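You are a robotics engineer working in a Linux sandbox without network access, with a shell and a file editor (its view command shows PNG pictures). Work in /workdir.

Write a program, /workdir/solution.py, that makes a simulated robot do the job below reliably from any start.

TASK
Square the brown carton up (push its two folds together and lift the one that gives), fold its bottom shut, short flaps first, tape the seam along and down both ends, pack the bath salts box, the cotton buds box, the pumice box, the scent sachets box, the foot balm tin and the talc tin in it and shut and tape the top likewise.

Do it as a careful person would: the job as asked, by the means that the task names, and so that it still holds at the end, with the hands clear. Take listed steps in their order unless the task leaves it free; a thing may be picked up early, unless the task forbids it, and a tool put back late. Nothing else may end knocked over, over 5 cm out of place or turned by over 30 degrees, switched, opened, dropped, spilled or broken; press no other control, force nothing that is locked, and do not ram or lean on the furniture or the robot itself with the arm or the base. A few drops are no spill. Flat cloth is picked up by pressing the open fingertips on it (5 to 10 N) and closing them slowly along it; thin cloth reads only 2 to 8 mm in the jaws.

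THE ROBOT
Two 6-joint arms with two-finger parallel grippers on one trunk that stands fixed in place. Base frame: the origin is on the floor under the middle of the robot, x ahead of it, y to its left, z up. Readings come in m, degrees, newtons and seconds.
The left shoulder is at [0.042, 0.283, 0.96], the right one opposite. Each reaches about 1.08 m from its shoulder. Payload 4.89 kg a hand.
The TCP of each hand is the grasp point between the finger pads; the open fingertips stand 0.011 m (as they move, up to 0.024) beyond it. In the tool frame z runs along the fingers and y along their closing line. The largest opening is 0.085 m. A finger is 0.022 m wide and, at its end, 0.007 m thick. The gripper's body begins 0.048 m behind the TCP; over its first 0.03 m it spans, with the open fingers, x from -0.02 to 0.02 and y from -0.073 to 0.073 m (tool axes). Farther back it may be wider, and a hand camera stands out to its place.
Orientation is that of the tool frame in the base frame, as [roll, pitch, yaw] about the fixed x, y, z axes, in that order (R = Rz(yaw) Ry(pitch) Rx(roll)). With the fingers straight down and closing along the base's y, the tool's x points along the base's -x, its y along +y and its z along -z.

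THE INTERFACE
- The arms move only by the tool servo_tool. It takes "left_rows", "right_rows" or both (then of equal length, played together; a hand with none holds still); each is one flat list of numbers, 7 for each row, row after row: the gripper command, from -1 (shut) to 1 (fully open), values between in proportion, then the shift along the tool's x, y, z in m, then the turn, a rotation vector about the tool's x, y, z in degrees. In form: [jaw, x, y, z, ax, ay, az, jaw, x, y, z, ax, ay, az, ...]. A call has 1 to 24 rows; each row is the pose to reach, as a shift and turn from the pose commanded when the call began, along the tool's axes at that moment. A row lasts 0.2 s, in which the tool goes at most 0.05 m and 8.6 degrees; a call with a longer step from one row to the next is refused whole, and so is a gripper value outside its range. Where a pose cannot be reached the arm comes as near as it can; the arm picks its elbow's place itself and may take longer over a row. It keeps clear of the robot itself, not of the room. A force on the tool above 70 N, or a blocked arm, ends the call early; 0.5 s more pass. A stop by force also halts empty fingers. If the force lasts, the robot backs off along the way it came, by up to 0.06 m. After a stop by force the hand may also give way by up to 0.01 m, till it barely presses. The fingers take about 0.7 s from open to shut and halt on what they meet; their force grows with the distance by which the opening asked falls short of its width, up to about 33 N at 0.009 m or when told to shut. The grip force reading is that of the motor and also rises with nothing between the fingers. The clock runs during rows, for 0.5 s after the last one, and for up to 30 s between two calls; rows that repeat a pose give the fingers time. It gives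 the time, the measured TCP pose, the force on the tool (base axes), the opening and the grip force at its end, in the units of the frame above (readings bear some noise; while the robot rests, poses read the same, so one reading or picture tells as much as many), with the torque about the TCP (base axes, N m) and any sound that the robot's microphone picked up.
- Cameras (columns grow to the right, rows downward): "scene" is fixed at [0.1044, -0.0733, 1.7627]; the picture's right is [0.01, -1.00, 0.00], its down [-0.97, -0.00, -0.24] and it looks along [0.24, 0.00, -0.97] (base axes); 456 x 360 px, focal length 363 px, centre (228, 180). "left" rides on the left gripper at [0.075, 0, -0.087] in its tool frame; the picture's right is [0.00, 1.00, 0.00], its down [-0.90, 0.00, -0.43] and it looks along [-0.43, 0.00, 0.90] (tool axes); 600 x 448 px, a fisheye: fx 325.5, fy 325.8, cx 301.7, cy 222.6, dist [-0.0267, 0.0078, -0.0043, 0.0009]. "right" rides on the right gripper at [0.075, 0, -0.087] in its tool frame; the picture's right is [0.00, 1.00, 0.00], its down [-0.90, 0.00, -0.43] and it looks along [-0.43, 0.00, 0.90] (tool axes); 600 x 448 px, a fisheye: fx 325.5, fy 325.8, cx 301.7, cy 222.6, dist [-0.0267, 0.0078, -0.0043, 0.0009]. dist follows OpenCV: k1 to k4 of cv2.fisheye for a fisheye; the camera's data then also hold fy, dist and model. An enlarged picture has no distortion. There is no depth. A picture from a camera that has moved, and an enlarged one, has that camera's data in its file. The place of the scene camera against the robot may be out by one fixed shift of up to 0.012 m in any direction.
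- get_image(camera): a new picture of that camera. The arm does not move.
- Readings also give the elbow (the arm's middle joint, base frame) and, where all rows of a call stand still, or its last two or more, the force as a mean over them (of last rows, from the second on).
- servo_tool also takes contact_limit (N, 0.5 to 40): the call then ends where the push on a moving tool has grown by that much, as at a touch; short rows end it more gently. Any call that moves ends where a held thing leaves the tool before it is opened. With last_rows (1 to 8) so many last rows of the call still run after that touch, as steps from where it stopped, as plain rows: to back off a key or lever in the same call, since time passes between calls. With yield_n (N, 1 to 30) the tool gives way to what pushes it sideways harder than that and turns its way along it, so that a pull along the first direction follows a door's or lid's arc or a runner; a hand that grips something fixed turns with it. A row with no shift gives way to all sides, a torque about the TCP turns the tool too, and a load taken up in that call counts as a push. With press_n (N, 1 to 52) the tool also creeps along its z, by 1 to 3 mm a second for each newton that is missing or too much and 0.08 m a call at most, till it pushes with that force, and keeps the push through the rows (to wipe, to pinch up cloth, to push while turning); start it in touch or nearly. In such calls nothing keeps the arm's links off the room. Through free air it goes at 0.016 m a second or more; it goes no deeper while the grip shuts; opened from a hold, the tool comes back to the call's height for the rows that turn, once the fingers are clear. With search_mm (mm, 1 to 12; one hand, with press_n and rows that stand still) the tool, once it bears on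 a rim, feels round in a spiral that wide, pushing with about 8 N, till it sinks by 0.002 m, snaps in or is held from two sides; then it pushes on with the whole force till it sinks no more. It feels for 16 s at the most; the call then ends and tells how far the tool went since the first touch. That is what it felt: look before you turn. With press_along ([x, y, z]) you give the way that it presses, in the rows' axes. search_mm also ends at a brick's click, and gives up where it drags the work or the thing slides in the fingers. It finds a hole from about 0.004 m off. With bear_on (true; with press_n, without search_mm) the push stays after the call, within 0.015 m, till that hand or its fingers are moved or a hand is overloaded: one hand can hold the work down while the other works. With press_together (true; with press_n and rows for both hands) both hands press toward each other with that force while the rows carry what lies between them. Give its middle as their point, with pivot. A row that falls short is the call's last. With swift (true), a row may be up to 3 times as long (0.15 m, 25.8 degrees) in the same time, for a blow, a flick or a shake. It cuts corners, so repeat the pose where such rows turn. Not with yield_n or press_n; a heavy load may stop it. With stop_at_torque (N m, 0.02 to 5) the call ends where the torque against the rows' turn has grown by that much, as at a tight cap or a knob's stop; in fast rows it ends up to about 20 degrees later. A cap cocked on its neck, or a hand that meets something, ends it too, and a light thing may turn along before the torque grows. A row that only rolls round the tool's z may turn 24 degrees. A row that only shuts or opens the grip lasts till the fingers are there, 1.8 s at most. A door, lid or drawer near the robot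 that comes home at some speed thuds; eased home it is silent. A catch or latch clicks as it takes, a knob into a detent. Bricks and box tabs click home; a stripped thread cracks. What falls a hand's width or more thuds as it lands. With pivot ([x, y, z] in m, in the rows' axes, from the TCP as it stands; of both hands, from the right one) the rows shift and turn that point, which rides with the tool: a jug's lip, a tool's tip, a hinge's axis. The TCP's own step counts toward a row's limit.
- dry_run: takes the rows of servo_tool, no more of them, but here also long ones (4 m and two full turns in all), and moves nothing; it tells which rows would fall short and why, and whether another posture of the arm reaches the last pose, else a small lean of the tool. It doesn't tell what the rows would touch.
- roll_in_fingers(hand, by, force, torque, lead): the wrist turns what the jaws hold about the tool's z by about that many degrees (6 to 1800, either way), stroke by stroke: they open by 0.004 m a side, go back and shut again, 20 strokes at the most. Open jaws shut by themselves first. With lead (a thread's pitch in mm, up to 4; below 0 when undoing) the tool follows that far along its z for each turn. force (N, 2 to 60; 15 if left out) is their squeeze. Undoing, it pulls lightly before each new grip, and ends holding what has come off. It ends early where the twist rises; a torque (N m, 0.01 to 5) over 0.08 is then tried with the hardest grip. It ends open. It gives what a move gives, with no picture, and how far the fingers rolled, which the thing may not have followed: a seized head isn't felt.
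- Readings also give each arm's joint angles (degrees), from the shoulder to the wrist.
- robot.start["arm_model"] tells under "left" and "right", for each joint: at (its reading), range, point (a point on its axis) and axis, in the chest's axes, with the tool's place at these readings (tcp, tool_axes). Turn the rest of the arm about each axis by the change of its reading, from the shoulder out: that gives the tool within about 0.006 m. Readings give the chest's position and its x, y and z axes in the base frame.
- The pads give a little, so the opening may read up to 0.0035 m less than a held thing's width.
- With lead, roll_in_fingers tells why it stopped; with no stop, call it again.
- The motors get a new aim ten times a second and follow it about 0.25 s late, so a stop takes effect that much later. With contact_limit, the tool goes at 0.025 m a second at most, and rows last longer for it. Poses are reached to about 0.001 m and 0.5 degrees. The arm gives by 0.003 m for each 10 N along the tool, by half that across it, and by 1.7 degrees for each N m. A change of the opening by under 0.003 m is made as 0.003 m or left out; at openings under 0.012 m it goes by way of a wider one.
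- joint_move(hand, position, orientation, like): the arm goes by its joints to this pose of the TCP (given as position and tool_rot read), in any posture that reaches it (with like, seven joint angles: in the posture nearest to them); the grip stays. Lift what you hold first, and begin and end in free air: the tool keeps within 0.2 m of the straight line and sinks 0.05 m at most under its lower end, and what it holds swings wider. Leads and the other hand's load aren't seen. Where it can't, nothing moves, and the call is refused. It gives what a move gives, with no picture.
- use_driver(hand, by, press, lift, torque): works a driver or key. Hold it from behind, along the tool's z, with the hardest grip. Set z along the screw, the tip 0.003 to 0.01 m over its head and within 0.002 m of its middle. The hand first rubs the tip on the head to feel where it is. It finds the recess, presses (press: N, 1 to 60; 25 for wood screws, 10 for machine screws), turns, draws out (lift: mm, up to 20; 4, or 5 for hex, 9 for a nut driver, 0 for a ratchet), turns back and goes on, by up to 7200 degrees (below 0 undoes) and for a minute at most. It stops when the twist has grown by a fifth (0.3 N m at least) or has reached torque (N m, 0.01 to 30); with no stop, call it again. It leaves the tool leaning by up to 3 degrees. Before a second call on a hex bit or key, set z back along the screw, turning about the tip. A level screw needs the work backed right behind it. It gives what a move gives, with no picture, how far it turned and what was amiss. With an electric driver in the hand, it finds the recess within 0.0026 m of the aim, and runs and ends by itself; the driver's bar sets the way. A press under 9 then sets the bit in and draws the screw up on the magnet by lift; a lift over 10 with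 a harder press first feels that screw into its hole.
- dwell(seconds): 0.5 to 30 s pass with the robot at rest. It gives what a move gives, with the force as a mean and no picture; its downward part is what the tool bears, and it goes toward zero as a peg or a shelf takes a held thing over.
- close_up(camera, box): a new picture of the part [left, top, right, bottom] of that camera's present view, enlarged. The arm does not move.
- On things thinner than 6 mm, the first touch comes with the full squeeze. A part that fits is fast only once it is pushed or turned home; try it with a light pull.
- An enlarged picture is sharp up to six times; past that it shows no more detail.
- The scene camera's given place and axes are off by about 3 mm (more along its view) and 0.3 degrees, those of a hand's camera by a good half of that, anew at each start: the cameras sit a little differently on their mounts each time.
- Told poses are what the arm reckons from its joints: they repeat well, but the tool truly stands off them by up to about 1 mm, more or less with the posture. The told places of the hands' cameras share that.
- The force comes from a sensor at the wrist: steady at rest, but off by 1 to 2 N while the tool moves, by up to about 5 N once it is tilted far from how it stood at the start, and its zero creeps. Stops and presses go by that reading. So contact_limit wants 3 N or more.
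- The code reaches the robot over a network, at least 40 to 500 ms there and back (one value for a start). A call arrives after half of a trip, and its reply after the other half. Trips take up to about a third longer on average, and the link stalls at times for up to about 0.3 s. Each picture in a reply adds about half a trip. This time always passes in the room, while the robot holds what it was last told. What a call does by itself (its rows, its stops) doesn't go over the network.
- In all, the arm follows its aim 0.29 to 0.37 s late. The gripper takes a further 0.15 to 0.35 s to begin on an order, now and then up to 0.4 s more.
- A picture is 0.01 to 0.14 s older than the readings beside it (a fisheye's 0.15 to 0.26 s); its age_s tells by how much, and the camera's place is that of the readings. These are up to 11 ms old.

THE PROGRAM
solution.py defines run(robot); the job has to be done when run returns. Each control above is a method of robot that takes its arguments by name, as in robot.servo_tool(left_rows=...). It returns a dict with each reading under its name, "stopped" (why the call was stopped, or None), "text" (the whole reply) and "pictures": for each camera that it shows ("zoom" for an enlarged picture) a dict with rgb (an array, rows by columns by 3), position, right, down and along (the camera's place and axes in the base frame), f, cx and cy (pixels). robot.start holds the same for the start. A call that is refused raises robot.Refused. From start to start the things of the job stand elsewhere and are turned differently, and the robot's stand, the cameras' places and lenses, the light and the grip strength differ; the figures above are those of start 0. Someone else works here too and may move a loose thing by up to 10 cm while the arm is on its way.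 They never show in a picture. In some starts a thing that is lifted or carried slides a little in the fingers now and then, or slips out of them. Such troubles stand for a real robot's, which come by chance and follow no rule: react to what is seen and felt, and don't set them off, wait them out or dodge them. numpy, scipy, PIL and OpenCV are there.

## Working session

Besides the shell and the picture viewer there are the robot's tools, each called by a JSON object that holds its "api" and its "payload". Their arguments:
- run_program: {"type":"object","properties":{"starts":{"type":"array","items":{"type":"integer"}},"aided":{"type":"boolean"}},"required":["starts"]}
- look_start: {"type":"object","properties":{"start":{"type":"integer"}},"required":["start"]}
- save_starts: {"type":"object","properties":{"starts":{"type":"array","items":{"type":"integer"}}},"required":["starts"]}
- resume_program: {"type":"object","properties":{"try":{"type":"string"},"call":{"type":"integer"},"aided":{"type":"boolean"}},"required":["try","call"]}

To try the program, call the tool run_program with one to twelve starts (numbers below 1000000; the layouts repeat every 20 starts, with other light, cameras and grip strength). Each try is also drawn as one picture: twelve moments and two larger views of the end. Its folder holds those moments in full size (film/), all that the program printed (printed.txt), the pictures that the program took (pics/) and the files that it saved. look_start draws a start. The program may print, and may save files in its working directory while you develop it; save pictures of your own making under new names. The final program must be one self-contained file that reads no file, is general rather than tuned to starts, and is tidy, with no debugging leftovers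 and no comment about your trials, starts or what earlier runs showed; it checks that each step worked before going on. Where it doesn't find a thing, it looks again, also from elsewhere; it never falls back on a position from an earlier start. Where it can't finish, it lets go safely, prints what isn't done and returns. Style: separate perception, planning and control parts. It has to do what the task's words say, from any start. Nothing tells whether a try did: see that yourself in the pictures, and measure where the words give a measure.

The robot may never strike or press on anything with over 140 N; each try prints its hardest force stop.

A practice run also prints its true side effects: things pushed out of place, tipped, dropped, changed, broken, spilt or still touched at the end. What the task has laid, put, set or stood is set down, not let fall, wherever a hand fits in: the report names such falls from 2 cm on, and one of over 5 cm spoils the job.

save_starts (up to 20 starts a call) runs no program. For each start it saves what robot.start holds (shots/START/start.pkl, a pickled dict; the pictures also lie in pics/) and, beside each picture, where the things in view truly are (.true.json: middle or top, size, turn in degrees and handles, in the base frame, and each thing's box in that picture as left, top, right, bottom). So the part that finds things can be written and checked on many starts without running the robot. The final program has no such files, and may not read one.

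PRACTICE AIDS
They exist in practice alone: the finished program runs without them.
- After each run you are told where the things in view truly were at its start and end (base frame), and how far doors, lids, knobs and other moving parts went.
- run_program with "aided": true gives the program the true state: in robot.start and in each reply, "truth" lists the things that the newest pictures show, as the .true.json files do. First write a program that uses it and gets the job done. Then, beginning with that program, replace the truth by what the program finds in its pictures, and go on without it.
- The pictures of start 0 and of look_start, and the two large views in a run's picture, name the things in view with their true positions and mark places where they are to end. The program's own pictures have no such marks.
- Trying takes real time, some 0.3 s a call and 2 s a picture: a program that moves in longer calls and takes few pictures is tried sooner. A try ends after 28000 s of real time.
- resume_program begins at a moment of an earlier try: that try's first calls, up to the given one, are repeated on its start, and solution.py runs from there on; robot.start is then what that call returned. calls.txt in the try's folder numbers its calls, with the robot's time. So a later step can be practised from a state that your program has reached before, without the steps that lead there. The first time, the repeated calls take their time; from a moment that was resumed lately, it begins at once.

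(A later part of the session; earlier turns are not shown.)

```bash
cd /workdir && ls && wc -l src/*.py && cat build.py
```

```text
__pycache__
build.py
dev
fk.sh
last.sh
lg.sh
mk.sh
pics
runs
shots
solution.py
src
start0
tmp
tools_montage.py
    96 src/s1_geom.py
   150 src/s2_things.py
   307 src/s3_see.py
   164 src/s4_arm.py
   384 src/s5_moves.py
   274 src/s6_plan.py
   181 src/s7_rig.py
   672 src/s8_job.py
  2228 total
#!/usr/bin/env python3
"""build.py final | build.py [from=RUN:STEP,RUN:STEP] [last=N] [halt=0/1] [extra=file]"""
import sys,glob,base64,pickle,py_compile
src=''.join(open(f).read() for f in sorted(glob.glob('src/s[1-8]_*.py')))
if sys.argv[1:]!=['final']:
    a=dict(x.split('=') for x in sys.argv[1:]); states=[(0,0,None)]
    for f in a['from'].split(',') if 'from' in a else []:
        run,first=f.split(':'); d,=glob.glob('runs/%03d_*'%int(run)) if '_' not in run else ['runs/'+run]
        raw=open(f'{d}/state{first}.pkl','rb').read(); call=pickle.loads(raw)[-1]
        t=[float(l.split()[1]) for l in open(d+'/calls.txt') if l.split()[0]==str(call)][0]
        states.append((t,int(first),base64.b64encode(raw).decode())); print('resume',d,'call',call)
    src+='\nLAST, HALT, STATES = %s, %s, %r\n'%(a.get('last',99),a.get('halt',0),states)+open('dev/wrap.py').read()
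    if 'extra' in a: src+=open(a['extra']).read()
open('solution.py','w').write(src); py_compile.compile('solution.py')
```

```bash
cd /workdir && cat src/s7_rig.py
```

```text
# ======================================================================================
# Control: the robot
# ======================================================================================

ROW_SHIFT, ROW_TURN, ROWS_A_CALL = 0.04, 8.0, 24


class Rig:
    """The robot's controls in terms of keys, with its latest readings."""

    def __init__(self, robot):
        self.robot, self.reading = robot, robot.start
        self.loads, self.on_edge = dict.fromkeys(HANDS), False
        self.aim = {hand: Key(self.tool(hand), self.opening(hand)) for hand in HANDS}

    def tool(self, hand):
        return pose(self.reading[hand + "_position"], Rotation.from_euler("xyz", self.reading[hand + "_tool_rot"], degrees=True).as_matrix())

    def joints(self, hand):
        return np.delete(self.reading[hand + "_joint angles"], 2)

    def force(self, hand):
        return np.array(self.reading[hand + "_ft_force"])

    def opening(self, hand):
        return min(self.reading[hand + "_opening"], MOST_OPEN)

    def holds(self, hand):
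        return self.reading[hand + "_grasp_force"] > 6 and self.opening(hand) > 0.012

    def arm(self, hand):
        return Arm(hand, self.joints(hand)[None], self.opening(hand), self.loads[hand])

    def free_share(self, hand, shift):
        """How much of a shift a hand can make before its arm comes too near to the other."""
        shares = np.linspace(0, 1, 11)
        tools = np.array([pose(share * shift) for share in shares]) @ self.tool(hand)
        joints = inverse(hand, tools, np.sign(self.joints(hand)[4]))
        gaps = Arm(hand, joints, self.opening(hand), self.loads[hand]).gap(self.arm(OTHER[hand]))
        return shares[np.argmin(np.append(gaps >= min(gaps[0], 0) - 0.002, False)) - 1]

    def settle(self, *hands):
        """Take the poses as read for the commanded ones."""
        for hand in hands:
            self.aim[hand] = Key(self.tool(hand), self.aim[hand].opening)

    def send(self, rows, **limits):
        """One call. Gives why it ended early, if so."""
        numbers = {hand + "_rows": [float(value) for row in rows for value in (
            2 * row[hand].opening / MOST_OPEN - 1, *np.concatenate(difference(self.aim[hand].tool, row[hand].tool)))] for hand in rows[0]}
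        self.reading = self.robot.servo_tool(**numbers, **limits)
        self.aim.update(rows[-1])
        stop = self.reading["stopped"] or ("out of reach" if "hand out of reach" in self.reading["text"] else None)
        if stop:
            self.settle(*HANDS)
        return stop

    def paced(self, rows, step, rest):
        """Fill in rows so that none is longer than step, and add some at rest."""
        state = {hand: self.aim[hand] for hand in HANDS if any(hand in row for row in rows)}
        filled = []
        for row in rows:
            row = {**state, **row}
            count = max(max(np.divide(apart(state[hand].tool, row[hand].tool), (step, ROW_TURN))) for hand in row)
            filled += [{hand: Key(blend(state[hand].tool, row[hand].tool, share), row[hand].opening) for hand in row}
                       for share in np.linspace(0, 1, int(count) + 2)[1:]]
            state = row
        return filled + [state] * rest

    def play(self, rows, step=ROW_SHIFT, rest=0, touch=None):
        """Go through rows. With touch, end where the hands meet that force, and tell if they did."""
        limits = {"contact_limit": touch} if touch else {}
        waiting = self.paced(rows, step, rest)
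        while waiting:
            sent, waiting = waiting[:ROWS_A_CALL], waiting[ROWS_A_CALL:]
            stop = self.send(sent, **limits)
            if not stop:
                continue
            lost = re.search(r"row (\d+) \((\w+) hand\): the held thing left", stop)
            if lost and self.loads[lost[2]] is None:        # a hand that only pressed on something left it
                waiting = self.paced(sent[int(lost[1]) - 1:] + waiting, step, 0)
            elif touch and "changed" in stop:
                return True
            else:
                raise (OutOfReach if "out of reach" in self.reading["text"] else Setback)(stop)
        return False

    def grip(self, hand, opening):
        self.play([{hand: moved(self.aim[hand], opening=opening)}], rest=3)

    def bear(self, hand, force):
        """Press down with a hand and leave it pressing; force is as the wrist reads it."""
        along = (self.aim[hand].tool[:3, :3].T @ -Z).tolist()
        self.send([{hand: self.aim[hand]}] * 12, press_n=float(force), press_along=along, bear_on=True)
        self.settle(hand)

    def back_off(self, hand, shift):
        """Take a hand out of touch; empty fingers open a little as they go."""
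        self.settle(hand)
        opening = min(self.aim[hand].opening + 0.005 * (self.loads[hand] is None), MOST_OPEN)
        self.play([{hand: moved(self.aim[hand], opening=opening)}] * 2 + [{hand: moved(self.aim[hand], shift, opening)}], step=0.02, rest=2)
        self.settle(hand)

    def travel(self, goals, boxes, openings=None, board=None):
        """Go through free air to joint angles; a hand that holds something keeps its grip."""
        openings = {hand: key.opening if self.loads[hand] is not None else (openings or {}).get(hand, key.opening)
                    for hand, key in self.aim.items()}
        widths = {hand: max(openings[hand], self.opening(hand)) for hand in HANDS}
        for _ in range(5):
            start = np.array([self.joints(hand) for hand in HANDS])
            goal = np.array([goals.get(hand, self.joints(hand)) for hand in HANDS])
            path = Router(start, goal, widths, self.loads, self.on_edge, boxes, board).route()
            if self.follow(path, {hand: openings[hand] for hand in goals}):
                return self.settle(*goals)
        raise Setback("the arms do not follow their route")

    def follow(self, path, openings):
        """Run along a path of postures; tell whether the joints kept to it."""
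        tools = {hand: forward(hand, path[:, HANDS.index(hand)])[0] for hand in openings}
        marks = [0]
        for index in range(1, len(path)):
            beyond = min(index + 1, len(path) - 1)
            lengths = [np.divide(apart(way[marks[-1]], way[beyond]), (ROW_SHIFT, ROW_TURN)).max() for way in tools.values()]
            if index == beyond or max(lengths + [span(path[marks[-1]], path[beyond]).max() / 0.08]) > 1:
                marks.append(index)
        # A wrist may miss its way through the straight posture, so a call ends soon after that.
        crossed = 3 + np.flatnonzero(np.diff(np.sign(path[marks, :, 4]), axis=0).any(-1))
        for part in (leg[first:first + ROWS_A_CALL - 4] for leg in np.split(marks[1:], crossed)
                     for first in range(0, len(leg), ROWS_A_CALL - 4)):
            rows = [{hand: Key(tools[hand][index], openings[hand]) for hand in tools} for index in part]
            try:
                self.play(rows, step=1.2 * ROW_SHIFT, rest=2 * (part[-1] == marks[-1]))
            except OutOfReach:
                return False
            if span(path[part[-1]], [self.joints(hand) for hand in HANDS]).max() > 0.06:
                return False
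        return True

    def picture(self, camera):
        return self.robot.get_image(camera=camera)["pictures"][camera]

    def view(self, camera, board):
        return View(self.picture(camera), np.concatenate([self.arm(hand).balls[0] for hand in HANDS]), board)


class Roller:
    """Guides the roller of the held gun by feel. Places are given as along, height and slope in a stroke's frame."""

    def __init__(self, rig, frame, in_hand):
        self.rig, self.frame, self.in_hand = rig, frame, in_hand
        self.offset = 0 * Z     # how far the faces lie from where they were thought to be
        self.free = None        # what the wrist reads just off the face

    def go(self, places, push=0 * Z, rest=0, touch=15):
        rows = within(self.frame @ pose(self.offset), [rolling(self.in_hand, *place, push) for place in places])
        if self.rig.play(rows, 0.01, rest, touch):
            raise Setback("the roller catches")
        if self.rig.opening("left") > HANDLE_WIDTH + 0.003:
            raise Setback("the gun turns in the fingers")

    def land(self, place, push):
        """Come up to a face, not quite in touch."""
        self.offset = self.offset - 0.006 * unit(push)
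        self.go([place], rest=3)
        self.free, self.offset = self.rig.force("left"), self.offset + 0.003 * unit(push)

    def press(self, places, push):
        """Roll along a face, setting the push right at each place."""
        way, force = unit(push), np.linalg.norm(push)
        for place in places:
            for _ in range(8):
                self.go([place], push, rest=3)
                missing = force - (self.free - self.rig.force("left")) @ self.frame[:3, :3] @ way
                pried = self.rig.opening("left") > HANDLE_WIDTH + 0.0007
                if -2 < missing < 1.2 + pried:
                    break
                self.offset = self.offset + way * np.clip(missing * way @ gun_give(place[2]) @ way, -0.003, 0.003)
            else:
                raise Setback("the roller does not meet the carton")
```

```bash
cd /workdir && cat src/s8_job.py | sed -n 1,360p
```

```text
# ======================================================================================
# Control: looking
# ======================================================================================

CARTON, TRIES = "carton", 3
MOVED = 0.014   # shift from which a thing counts as moved


class Scene:
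    """What is known of the things, and the looking that keeps it up to date."""

    def __init__(self, rig):
        self.rig, self.board, self.carton = rig, None, None
        self.doubts = []        # the states in which the carton was before moves whose outcome is not yet seen
        self.frames = {}        # of the rigid things that lie on the board
        self.places = {}        # where they lay at first
        self.camera_error = 0 * Z       # of the scene camera's place

    def boxes(self, *without):
        if self.board is None:
            return [Box(pose((0.8, 0, BOARD_Z)), np.array([0.6, 1.0, 0.28]))]
        boxes = [box for name, frame in self.frames.items() if name not in without for box in rigid_boxes(name, frame)]
        if self.carton and CARTON not in without:
            boxes += [carton.box() for carton in (self.carton, *self.doubts)]
        return behind(self.board, self.places.values()) + boxes

    def nearer_hand(self, frame):
        return "left" if (np.linalg.inv(self.board) @ frame)[1, 3] > 0 else "right"

    def expect(self, carton):
        self.carton, self.doubts = carton, self.doubts + [self.carton]

    def view(self, camera):
        view = self.rig.view(camera, self.board)
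        view.origin -= self.camera_error * (camera == "scene")
        return view

    def look(self, targets, distance, used, facing=None):
        """Pictures of a point for each hand, from directions that are not yet in used."""
        goals = dict.fromkeys(HANDS, PARKED)
        for hand, target in targets.items():
            other = Arm(OTHER[hand], goals[OTHER[hand]][None], MOST_OPEN)
            face = facing[hand] if facing else Z
            goals[hand], sight = viewpoint(hand, self.rig.joints(hand), target, face, distance, used, self.boxes(), other)
            used.append(sight)
        self.rig.travel(goals, self.boxes(), dict.fromkeys(targets, MOST_OPEN))
        return [self.view(hand) for hand in targets]

    def survey(self):
        """Find the board and everything on it."""
        self.rig.play([{hand: moved(key, max(0.0, 1.12 - key.tool[2, 3]) * Z) for hand, key in self.rig.aim.items()}])
        self.rig.travel(dict.fromkeys(HANDS, PARKED), self.boxes())
        overview = self.rig.view("scene", None)
        flat = search_flat([overview], pose((0.6, 0.1, BOARD_Z)), (0.45, 0.65)).thing
        self.board = find_board([overview], flat).thing
        overview.balance(self.board)
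        self.frames[FLAT] = flat
        views = self.scan([])
        self.board = find_rigid(views, BOARD_FACES, DARK, around(self.board, acrosses=(-0.08, -0.04, 0, 0.04, 0.08))).thing
        for name in RIGID:
            found = search(self.sifted(views, name), self.board, name)
            self.frames[name] = found.thing
            if found.support < SURE:
                self.locate(name)
        self.places = dict(self.frames)
        error = flat[:3, 3] - self.frames[FLAT][:3, 3]
        self.camera_error = error * (np.linalg.norm(error) < 0.025)

    def scan(self, used):
        """Pictures of both halves of the board."""
        ends = {hand: apply(self.board, [0.27 * SIDE[hand] * Y])[0] for hand in HANDS}
        return self.look(ends, 0.42, used) + self.look(ends, 0.42, used)

    def inspect(self, name, frame, used):
        """Look closely for a rigid thing at a likely place. Gives the pictures, if it is found."""
        target = frame[:3, 3]
        if name == FLAT:
            views = self.look(dict.fromkeys(HANDS, target), 0.42, used)
        else:
            hand = self.nearer_hand(frame)
            views = self.look({hand: target}, 0.36, used) + self.look({hand: target}, 0.36, used)
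        found = self.seek(name, views, True)
        if found.support < SURE:
            return None
        self.frames[name] = giving_fold_ahead(views, found.thing) if name == FLAT else found.thing
        return views

    def locate(self, name):
        """Find a rigid thing where it was last seen, or else anywhere on the board."""
        used = []
        for attempt in range(TRIES):
            likely = self.seek(name, self.scan(used), True).thing if attempt else self.frames[name]
            views = self.inspect(name, likely, used[-2:])
            if views:
                return self.review(views)
        raise Setback(f"the {name} is not to be seen")

    def sifted(self, views, name):
        """The pictures without the other things, which could hide this one or be taken for it."""
        faces = [apply(frame, block) for other, frame in self.frames.items() if other != name for block in RIGID[other].blocks]
        faces += [self.carton.faces()] if self.carton else []
        return [view.without(np.concatenate(faces)) for view in views] if name != FLAT else views

    def near(self, name, views):
        frame = self.frames[name]
        return find_rigid(self.sifted(views, name), rigid_faces(name, frame), RIGID[name].colour, [frame])

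    def seek(self, name, views, fallen=False):
        return max(self.near(name, views), search(self.sifted(views, name), self.board, name, fallen), key=lambda found: found.merit)

    def review(self, views):
        """Have a close look at any thing that seems in some pictures to have been moved."""
        for name in [name for name in self.frames if name != FLAT]:
            near = self.near(name, views)
            found = self.seek(name, views) if near.merit < 0 else near
            if found.support > CERTAIN and found.merit > 0.15 and apart(self.frames[name], found.thing)[0] > MOVED:
                self.inspect(name, found.thing, [])

    def confirm(self, name, camera):
        """Check that a thing still lies there; a hand that hovers over it refines its place."""
        found = self.near(name, [self.view(camera)])
        if found.support < SURE or apart(self.frames[name], found.thing)[0] > MOVED:
            return False
        if camera in HANDS:
            self.frames[name] = found.thing
        return True

    def locate_carton(self):
        """Find the opened carton, which is as expected or else still as it was before. Gives the pictures."""
        used = []
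        for wide in (False, True, True):
            views = self.look(dict.fromkeys(HANDS, self.carton.frame()[:3, 3]), 0.42 + 0.06 * wide, used)
            found = find_carton(views, self.carton, wide)
            found = max([found._replace(merit=found.merit + 0.7)] + [find_carton(views, carton, wide) for carton in self.doubts],
                        key=lambda found: found.merit)
            if found.support > SURE:
                self.carton, self.doubts = found.thing, []
                self.review(views)
                return views
        raise Setback("the carton is not to be seen as it should be")

    def confirm_carton(self):
        """Check, with the hands about to touch it, that the carton still stands there and fits nowhere else better."""
        views = [self.view(camera) for camera in ("scene", *HANDS)]
        near = find_carton(views, self.carton)
        found = max(near._replace(merit=near.merit + 0.5), find_carton(views, self.carton, True), key=lambda found: found.merit)
        if found.support < SURE / 2 or apart(self.carton.frame(), found.thing.frame())[0] > MOVED:
            raise Setback("the carton has moved")

    def taped(self, views):
        """Whether the tape is seen on the seam and on both ends, in some pictures or in new ones."""
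        mouth, used = self.carton.mouth(), []
        ends = {hand: -SIDE[hand] * mouth[:3, 0] for hand in HANDS}
        for _ in range(2):
            views = views + self.look({hand: mouth[:3, 3] + 0.07 * end for hand, end in ends.items()}, 0.34, used, ends)
            if min(tape_seen(views, self.carton)) > 0.8:
                return True
        return False


# ======================================================================================
# Control: the job
# ======================================================================================

CLASP_FORCE, HOLD_FORCE, START_FORCE, TOP_FORCE, END_FORCE = 15.0, 24.0, 5.5, 6.5, 5.0
DRAG_FORCE = {FLAT: 7.0, GUN: 15.0}
AJAR = 48       # long flaps that were pressed shut and let go
FLAT_SKEW, USUAL_SKEW, MOST_SKEW = 88, 22, 32       # of the flat carton, of the opened one, and the most that a clasp takes out
Held = namedtuple("Held", "name hand put_back")


class Job:
    def __init__(self, robot):
        self.rig = Rig(robot)
        self.scene = Scene(self.rig)
        self.gun_grip = self.gauge = self.held = None
        self.homes = {}         # where the gun belongs, till it is seen to be back there
        self.fallen = None      # what has slipped out of the fingers, till it is found and set right
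        self.packed = []

    def run(self):
        scene = self.scene
        steps = [("find the things", self.survey), ("square the carton up", self.square),
                 ("turn its bottom up", lambda: self.turn(180, self.closing_steps())),
                 ("fold the bottom's short flaps", self.fold_short_flaps), ("fold the bottom's long flaps", self.fold_long_flaps),
                 ("tape the bottom", self.tape), ("put the tape gun back", lambda: self.set_right(GUN)),
                 ("turn the carton upright", lambda: self.turn(0, [self.packing_step()] + self.closing_steps())),
                 *[("pack the goods", self.pack_one)] * len(GOODS),
                 ("fold the top's short flaps", self.fold_short_flaps), ("fold the top's long flaps", self.fold_long_flaps),
                 ("tape the top", self.tape), ("put the tape gun back", lambda: self.set_right(GUN))]
        for index, (_, step) in enumerate(steps):
            trouble = self.attempt(step)
            if trouble:
                print(f"Stopped: {trouble}. Not done: " + "; ".join(dict(steps[index:])) + ".")
                print("Not packed: " + (", ".join(self.waiting()) or "nothing") + ".")
                break
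        self.attempt(lambda: self.rig.travel(dict.fromkeys(HANDS, PARKED), scene.boxes()))

    def attempt(self, step):
        """Do a step, getting clear and looking anew after each setback. Gives the last trouble, if it failed."""
        trouble = None
        for _ in range(TRIES + 1):
            try:
                self.empty_hands()
                if trouble and self.scene.carton:
                    self.scene.locate_carton()
                if self.fallen:
                    self.set_right(self.fallen)
                return step()
            except (Setback, self.rig.robot.Refused) as setback:
                trouble = str(setback)
                self.get_clear()
        return trouble

    def get_clear(self):
        """Take the hands off the work: first the one that holds something, while the other may keep the carton down."""
        rig = self.rig
        rig.settle(*HANDS)
        for hand in sorted(HANDS, key=lambda hand: rig.loads[hand] is None) * 3:
            balls = rig.arm(hand).balls[:, 17:]
            if min(box_gap(balls, self.scene.boxes()), level_room(balls)) < ENOUGH:
                shift = 0.08 * Z if rig.loads[hand] is not None else 0.05 * (Z - rig.tool(hand)[:3, 2])
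                with suppress(Setback, rig.robot.Refused):
                    rig.back_off(hand, shift * rig.free_share(hand, shift))

    def empty_hands(self):
        """Put back what a hand holds; if it has slipped out, expect it under the hand."""
        held = self.held
        if held and self.rig.holds(held.hand):
            held.put_back()
        elif held:
            self.fallen = held.name
            self.scene.frames[held.name] = pose((*self.rig.tool(held.hand)[:2, 3], BOARD_Z)) @ RIGID[held.name].rests[0]
            self.let_go(MOST_OPEN)

    def set_right(self, name):
        """Find a thing and bring it to lie as it should, the gun where it was taken from."""
        scene, self.fallen = self.scene, name
        for _ in range(2 * TRIES):
            scene.locate(name)
            frame = scene.frames[name]
            if upright(frame) and np.less(apart(self.homes.get(name, frame), frame), (0.03, 18)).all():
                self.fallen = None
                self.homes.pop(name, None)
                return
            if name == GUN and self.make_gun_room():
                self.take_gun()
                self.empty_hands()
            elif upright(frame):
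                options = gun_options(self.gun_grip, frame)[:4]
                self.drag(GUN, plan_slide(frame, np.concatenate(GUN_BLOCKS), options, scene.board, scene.boxes(GUN)))
            else:
                self.tip_over(name, frame)
        raise Setback(f"the {name} does not come to lie as it should")

    def tip_over(self, name, frame):
        rig, scene, hand = self.rig, self.scene, self.scene.nearer_hand(frame)
        landed = apply(tipping(name, frame, 90) @ frame, np.concatenate(RIGID[name].blocks))
        shift = plan_slide(pose(), landed, tipping_options(name, frame, hand), scene.board, scene.boxes(name))
        option = self.pick_option(pose(), tipping_options(name, frame, hand, shift), name)
        _, beside, pinch, tip, let_go, leave = self.approach(option, pose())
        if rig.play(beside, step=0.01, touch=6) or rig.play(pinch, rest=4) or rig.play(tip, step=0.01, touch=20):
            raise Setback(f"something is in the way at the {name}")
        rig.play(let_go, rest=3)
        rig.play(leave, step=0.01)

    # ---- Common moves

    def pick_option(self, frame, options, *handled, own=None):
        """The best option, given that the hands may come near the things that are handled."""
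        option, room = choose(frame, options, self.scene.boxes(*handled), own)
        if room <= 0:
            raise Setback("the arms have no room")
        return option

    def approach(self, option, frame):
        """Travel to an option's first row, with an idle hand out of the way. Gives its phases in the base frame."""
        openings = {hand: key.opening for hand, key in option.phases[0][0].items()}
        self.rig.travel({**dict.fromkeys(HANDS, PARKED), **first_joints(option, frame)}, self.scene.boxes(), openings, self.scene.board)
        return [within(frame, phase) for phase in option.phases]

    def come_beside(self, rows):
        if self.rig.play(rows, step=0.005, rest=2, touch=8):
            raise Setback("something is in the way beside the carton")
        self.scene.confirm_carton()

    def forces(self):
        return {hand: self.rig.force(hand) for hand in HANDS}

    def squeeze(self, free):
        """How hard the hands push toward each other, given what they read in free air."""
        inward = unit(self.rig.tool("right")[:3, 3] - self.rig.tool("left")[:3, 3])
        return np.mean([SIDE[hand] * (free[hand] - self.rig.force(hand)) @ inward for hand in HANDS])

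    def take_up(self, name, hand, load, put_back):
        del self.scene.frames[name]
        self.held = Held(name, hand, put_back)
        self.rig.loads[hand], self.rig.on_edge = load, name == GUN

    def let_go(self, opening):
        hand, self.held = self.held.hand, None
        self.rig.loads[hand], self.rig.on_edge = None, False
        self.rig.grip(hand, opening)

    def put_down(self, opening, rise):
        """Lower what is held till it is felt to stand, let go and rise."""
        rig, hand = self.rig, self.held.hand
        rig.play([{hand: moved(rig.aim[hand], -2 * HOVER * Z)}], step=0.002, touch=3.5)
        self.let_go(opening)
        rig.play([{hand: moved(rig.aim[hand], rise * Z)}], step=0.02)

    # ---- What the coming steps need

    def deepest_fold(self):
        """How far the short flaps can be bent in, so that they spring back no more than need be."""
        return 112 if self.packed else 142

    def closing_steps(self):
        boxes = self.scene.boxes(CARTON, *(GOODS if self.scene.carton.bottom[1] else ()))
        return [Step(MOUTH, [[short_flaps_option(0, self.deepest_fold())]], boxes), Step(MOUTH, [LONG_FLAPS_OPTIONS], boxes),
                Step(MOUTH @ STROKE, taping_parts(self.gun_grip), boxes, self.gun_step().spaces)]

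    def gun_places(self):
        return [self.scene.frames[GUN], *self.homes.values()]

    def gun_step(self):
        spaces = [box for place in self.gun_places() for box in (gun_hand_space(place), *rigid_boxes(GUN, place))]
        return Step(pose(), [], [], spaces)

    def waiting(self):
        return [name for name in GOODS if name not in self.packed]

    def packing_step(self):
        waiting = self.waiting()
        elbow_room = [Box(box.frame, box.half + (0.08, 0.08, 0)) for name in waiting for box in rigid_boxes(name, self.scene.frames[name])]
        parts = [place_options(name, "right", self.packed + waiting[:index]) for index, name in enumerate(waiting)]
        return Step(pose(), parts, self.scene.boxes(CARTON), elbow_room)

    def turning_step(self, carton, sense):
        end = carton._replace(roll=carton.roll + sense)
        parts = [[carry_option(carton, end, {hand: style}) for style in clasp_styles(carton, sense, hand)] for hand in HANDS]
        return Step(np.linalg.inv(carton.frame()), parts, self.scene.boxes(CARTON))

    def make_way(self, steps):
        """Shift the carton if the first of the coming steps lacks room where it stands."""
        carton, scene = self.scene.carton, self.scene
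        room = step_room([carton], steps[0])[0]
        if room < ENOUGH:
            _, place, styles = plan_carry(carton, carton, steps, scene.board, scene.boxes(CARTON), max(0.0, room + 0.003))
            if place:
                self.carry(place, styles)

    # ---- The steps

    def survey(self):
        self.scene.survey()
        self.fit_gun_grip(FLAT)

    def square(self):
        scene = self.scene
```

```bash
cd /workdir && cat src/s8_job.py | sed -n 360,680p
```

```text
        scene = self.scene
        if scene.carton:
            return
        for attempt in range(TRIES + 1):
            scene.locate(FLAT)
            flat = scene.frames[FLAT]
            option = squaring_option(self.fold_hands(flat))
            shift = plan_slide(flat, FLAT_FACES, [option], scene.board, scene.boxes(FLAT))
            if attempt == TRIES or np.abs(shift).max() < 0.005 or choose(flat, [option], scene.boxes(FLAT))[1] >= ENOUGH:
                break
            self.drag(FLAT, shift)
        _, beside, *phases = self.approach(self.pick_option(flat, [option], FLAT), flat)
        if self.rig.play(beside, step=0.005, rest=2, touch=6) or not scene.confirm(FLAT, "scene"):
            raise Setback("the flat carton has moved")
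        self.bend_up(flat, *phases)

    def square_again(self):
        """Bend up a carton that lies far out of square, or first make room for that."""
        rig, scene = self.rig, self.scene
        flat, opened = scene.carton.flat(), 90 - scene.carton.skew
        option = squaring_option(self.fold_hands(flat), opened)
        if choose(flat, [option], scene.boxes(CARTON))[1] > 0:
            _, beside, *phases = self.approach(option, flat)
            self.come_beside(beside)
            return self.bend_up(flat, *phases)
        option = self.pick_option(flat, [shoving_option(self.fold_hands(flat)[0], opened)], CARTON)
        _, beside, push, leave = self.approach(option, flat)
        self.come_beside(beside)
        rig.play(push, step=0.006, touch=8)
        rig.play(leave)
        scene.locate_carton()

    def fold_hands(self, flat):
        """The hand at the fold that gives, and the other."""
        return HANDS if (np.linalg.inv(self.scene.board) @ flat)[1, 0] > 0 else HANDS[::-1]

    def bend_up(self, flat, push, lift, lower, leave):
        """Push the folds together and lift the one that gives."""
        rig, scene, free = self.rig, self.scene, self.forces()
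        rig.play(push, step=0.005, rest=2)
        if not scene.carton and self.squeeze(free) < 3:
            raise Setback("the folds are not between the hands")
        roll = -90 * int(SIDE[self.fold_hands(flat)[0]])
        scene.frames.pop(FLAT, None)
        scene.carton = scene.carton or Carton.lying(flat, roll, FLAT_SKEW)
        scene.expect(Carton.lying(flat, roll, USUAL_SKEW))
        rig.play(lift + lower)
        rig.play(leave, step=0.012)
        scene.locate_carton()

    def drag(self, name, shift):
        rig, frame = self.rig, self.scene.frames[name]
        option = self.pick_option(frame, drag_options(name, shift), name)
        _, [touch], _, _ = self.approach(option, frame)
        hand, = option.bends
        free = rig.force(hand)
        rig.play([raised(touch, 0.008)], step=0.015)
        if not rig.play([raised(touch, -0.008)], step=0.002, touch=4):
            raise Setback(f"the {name} is not felt")
        rig.bear(hand, DRAG_FORCE[name] + free[2])
        rig.play([{hand: moved(rig.aim[hand], frame[:3, :3] @ shift)}], step=0.006, rest=1)
        self.scene.frames[name] = frame @ pose(shift)
        rig.back_off(hand, 0.04 * Z)

    def turn(self, roll, steps):
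        """Roll the carton about its seam, a quarter at a time, toward a place that suits the coming steps."""
        scene = self.scene
        for _ in range(5):
            carton = scene.carton
            missing = (roll - carton.roll) % 360
            if not missing:
                return
            if carton.skew > MOST_SKEW:
                self.square_again()
                continue
            senses, plans = {90: (90,), 180: (90, -90), 270: (-90,)}[missing], []
            for sense in senses:
                end = carton._replace(roll=carton.roll + sense)
                coming = [self.turning_step(end, sense)] if missing == 180 else steps
                plans.append(plan_carry(carton, end, coming, scene.board, scene.boxes(CARTON)))
            _, place, styles = max(plans, key=lambda plan: plan[0])
            if place:
                self.carry(place, styles)
            else:
                self.make_way([self.turning_step(carton, senses[0])])
        raise Setback("there is no room to turn the carton, or it does not stay turned")

    def carry(self, end, styles):
        rig, scene, start = self.rig, self.scene, self.scene.carton
        count = int(max(abs(end.roll - start.roll) / 5, *np.divide(apart(start.frame(), end.frame()), (0.012, 4)))) + 1
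        self.come_beside(self.approach(carry_option(start, end, styles), pose())[1])
        free, squeeze = self.forces(), 0.002
        for _ in range(7):
            _, _, hold, carry, lower, let_go, leave = carry_option(start, end, styles, squeeze, count).phases
            rig.play(hold, step=0.005, rest=2)
            missing = CLASP_FORCE - self.squeeze(free)
            if abs(missing) < 3:
                break
            squeeze += 0.0002 * missing
        else:
            raise Setback("the carton is not between the hands")
        scene.expect(end)
        rig.play(carry)
        rig.play(lower, step=0.002)
        rig.play(let_go, step=0.006)
        rig.play(leave)
        scene.locate_carton()

    def fold_short_flaps(self):
        rig, scene = self.rig, self.scene
        self.make_way(self.closing_steps())
        carton, deepest = scene.carton, self.deepest_fold()
        option = short_flaps_option(-carton.skew if carton.roll % 360 else carton.skew, deepest)
        _, beside, fold, leave = self.approach(self.pick_option(carton.mouth(), [option], CARTON), carton.mouth())
        self.come_beside(beside)
        if rig.play(fold, touch=30):
            raise Setback("the short flaps jam")
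        scene.expect(carton.folded(deepest * SPRING_BACK, 0)._replace(skew=0))
        rig.play(leave)
        scene.locate_carton()
        if not scene.carton.upper()[0]:
            raise Setback("the short flaps stand up again")

    def fold_long_flaps(self):
        rig, scene = self.rig, self.scene
        self.make_way(self.closing_steps()[1:])
        carton = scene.carton
        option = self.pick_option(carton.mouth(), LONG_FLAPS_OPTIONS, CARTON, own=solid(MOUTH))
        _, keep, pinch, fold, cross, push, let_go, press, _ = self.approach(option, carton.mouth())
        scene.confirm_carton()
        if rig.play(keep, step=0.012, touch=35):
            raise Setback("the short flaps do not go down")
        rig.play(pinch, rest=4)
        jammed = rig.play(fold, step=0.01, touch=30) or rig.play(cross, step=0.02, rest=2)
        keeper, = press[0]
        free = rig.force(keeper)
        if jammed or rig.play(push, step=0.01, touch=30) or rig.play(let_go, step=0.02) or rig.play(press, step=0.01, touch=35):
            raise Setback("the long flaps jam")
        rig.bear(keeper, HOLD_FORCE + free[2])
        scene.expect(carton.folded(85, AJAR))
        rig.back_off(keeper, 0.08 * Z)
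        scene.locate_carton()
        if not scene.carton.upper()[1]:
            raise Setback("the long flaps stand up again")

    def tape(self):
        scene = self.scene
        if scene.carton.upper()[1] < 90:
            self.set_right(GUN)
            self.fit_gun_grip(CARTON)
            self.make_way(self.closing_steps()[2:])
            frame = scene.carton.mouth() @ STROKE
            _, holders, braces = taping_parts(self.gun_grip)
            holder, brace = (self.pick_option(frame, options, CARTON, GUN, own=solid(MOUTH)) for options in (holders, braces))
            self.take_gun()
            self.lay_strip(frame, holder, brace)
            self.empty_hands()
        views = scene.locate_carton()
        if scene.carton.upper()[1] < 90 or not scene.taped(views):
            scene.carton = scene.carton.folded(85, AJAR)
            raise Setback("the tape does not cover the seam and both ends")

    def fit_gun_grip(self, *without):
        self.gun_grip, room = plan_gun_grip(self.gun_places(), self.scene.boxes(GUN, *without))
        return room

    def make_gun_room(self):
        """Shift the carton if it is in the way; tells whether the hand can now take the gun."""
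        self.make_way([self.gun_step()])
        return self.fit_gun_grip() > 0

    def take_gun(self):
        rig, scene = self.rig, self.scene
        option = self.pick_option(scene.frames[GUN], gun_options(self.gun_grip, scene.frames[GUN]), GUN)
        self.approach(option, scene.frames[GUN])
        if not scene.confirm(GUN, "left"):
            raise Setback("the gun has moved")
        place = scene.frames[GUN]
        _, at, tip, lifted = (within(place, phase) for phase in option.phases)
        rig.play([{"left": moved(at[0]["left"], 0.03 * place[:3, 2])}], step=0.02)
        if rig.play(at, step=0.005, touch=8):
            raise Setback("something is in the way at the gun's handle")
        rig.grip("left", 0.0)
        view = View(rig.picture("left"))
        self.gauge = Gauge(view, rig.tool("left") @ self.gun_grip)
        if abs(rig.opening("left") - HANDLE_WIDTH) > 0.003 or self.gauge.slide(view)[0, 3] > MOVED:
            rig.grip("left", 0.055)
            raise Setback("the handle is not well in the fingers")
        home = self.homes.setdefault(GUN, place)
        self.take_up(GUN, "left", option.load, lambda: self.put_gun_down(filter(upright, (home, place))))
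        rig.play(tip)
        rig.play(lifted, step=0.015)

    def gun_as_held(self):
        """The gun's frame in the hand, with any slide since it was taken."""
        return self.gun_grip @ self.gauge.slide(View(self.rig.picture("left")))

    def put_gun_down(self, places):
        """Lay the gun at the first of some places that the arm has room for."""
        rig, scene = self.rig, self.scene
        ways = [(place, *choose(place, gun_options(grip, place), scene.boxes()))
                for grip, place in product((self.gun_as_held(), self.gun_grip), places)]
        place, option, _ = max(ways, key=lambda way: min(way[2], 0.001))
        _, _, tip, lifted = option.phases
        tip = within(place, [raised(row, 0.003) for row in tip[::-1]])
        self.approach(option._replace(phases=[lifted]), place)
        rig.play(tip[:1], step=0.015)
        rig.play(tip)
        self.put_down(0.055, 0.07)
        scene.frames[GUN] = place

    def hold_down(self, frame, key):
        """Bring the right hand down on the flaps and leave it pressing."""
        free = self.rig.force("right")
        if self.rig.play(within(frame, [{"right": key}]), step=0.012, touch=35):
            raise Setback("the flaps do not go down")
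        self.rig.bear("right", HOLD_FORCE + free[2])

    def lay_strip(self, frame, holder, brace):
        """One strip, from low on the first end wall over the seam and down the other end wall."""
        rig, scene = self.rig, self.scene
        self.approach(holder, frame)
        roller = Roller(rig, frame, self.gun_as_held())
        if np.greater(apart(self.gun_grip, roller.in_hand), (0.02, 9)).any():
            raise Setback("the gun has slid too far in the fingers")
        scene.confirm_carton()
        self.hold_down(frame, holder.style)
        roller.land(FIRST_WALL[0], START_FORCE * X)
        roller.press(FIRST_WALL, START_FORCE * X)
        roller.go(FIRST_CORNER)
        roller.land(EARLY_SEAM[0], -TOP_FORCE * Z)
        roller.press(EARLY_SEAM, -TOP_FORCE * Z)
        rig.back_off("right", 0.06 * Z)
        ready, shut = moved(brace.style, 0.05 * Z), scene.carton.folded(90, 90)
        rig.travel({"right": inverse("right", frame @ ready.tool, brace.bends["right"])},
                   scene.boxes(CARTON) + [shut.box()], {"right": ready.opening})
        self.hold_down(frame, brace.style)
        roller.press(LATE_SEAM, -TOP_FORCE * Z)
        roller.go(SECOND_CORNER[:1], rest=2)
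        roller.in_hand = roller.in_hand @ pose(X * difference(roller.in_hand, self.gun_as_held())[0])
        roller.offset = roller.offset * X
        roller.go(SECOND_CORNER)
        roller.land(SECOND_WALL[0], -END_FORCE * X)
        roller.press(SECOND_WALL, -END_FORCE * X)
        roller.go(TEARING, touch=None)
        scene.expect(shut)
        rig.back_off("right", 0.05 * Z)

    def packing_plan(self, name):
        scene = self.scene
        return plan_packing(name, scene.frames[name], scene.carton, self.packed, scene.boxes(CARTON, name))

    def pack_one(self):
        """Pack the next good that the fingers have room to take."""
        rig, scene = self.rig, self.scene
        self.make_way([self.packing_step()])
        name = max(self.waiting(), key=lambda name: (min(self.packing_plan(name)[2], 0.004), abs(slot(name, self.packed).side)))
        place, between = self.take_good(name), not slot(name, self.packed).side
        hand, = place.bends
        ready, low, over, _ = (moved(row[hand], opening=rig.aim[hand].opening) for [row] in self.approach(place, scene.carton.frame()))
        scene.confirm_carton()
        for shift in np.outer((0, 0.006, -0.006), scene.carton.frame()[:3, 0]):
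            rig.play([{hand: moved(ready, shift + (rig.aim[hand].tool - ready.tool)[2, 3] * Z)}], step=0.005)
            rig.play([{hand: moved(low, shift)}], step=0.005, touch=5)
            short = (rig.aim[hand].tool - low.tool)[2, 3]
            if short < 0.005:
                break
            rig.back_off(hand, HOVER * Z)
        else:
            raise Setback(f"the {name} does not go down into the carton")
        rig.play([{hand: moved(over, shift * between + 3 * short * Z)}], step=0.003, touch=5)
        if not rig.holds(hand):
            raise Setback(f"the {name} has slipped out of the fingers")
        self.put_down(GOODS[name].size[1] + 0.008, (ready.tool - low.tool)[2, 3])
        self.packed.append(name)

    def take_good(self, name):
        """Pick a good up; gives the option for placing it."""
        rig, scene, (_, width, height) = self.rig, self.scene, GOODS[name].size
        for _ in range(TRIES):
            pick, place, room = self.packing_plan(name)
            if room <= 0:
                raise Setback(f"there is no room to take the {name}")
            hand, = pick.bends
            self.approach(pick, scene.frames[name])
            if scene.confirm(name, hand):
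                break
            self.set_right(name)
        else:
            raise Setback(f"the {name} does not stay in its place")
        home = scene.frames[name]
        ready, [at], _ = (within(home, phase) for phase in pick.phases)
        rig.play(ready + [raised(at, height)], step=0.02)
        if rig.play([at], step=0.005, touch=6):
            raise Setback(f"something is in the way at the {name}")
        rig.grip(hand, width - 0.004)
        if not rig.holds(hand):
            rig.grip(hand, at[hand].opening)
            raise Setback(f"the {name} is not in the fingers")

        def put_back():
            self.approach(pick, home)
            rig.play([{hand: moved(at[hand], HOVER * Z, rig.aim[hand].opening)}], step=0.005, touch=5)
            self.put_down(at[hand].opening, 0.07)
            scene.frames[name] = home

        self.take_up(name, hand, carried(np.linalg.inv(pick.style.tool), good_balls(name)), put_back)
        rig.play([{hand: moved(rig.aim[hand], 0.07 * Z)}], step=0.015)
        return place


def run(robot):
    Job(robot).run()
```

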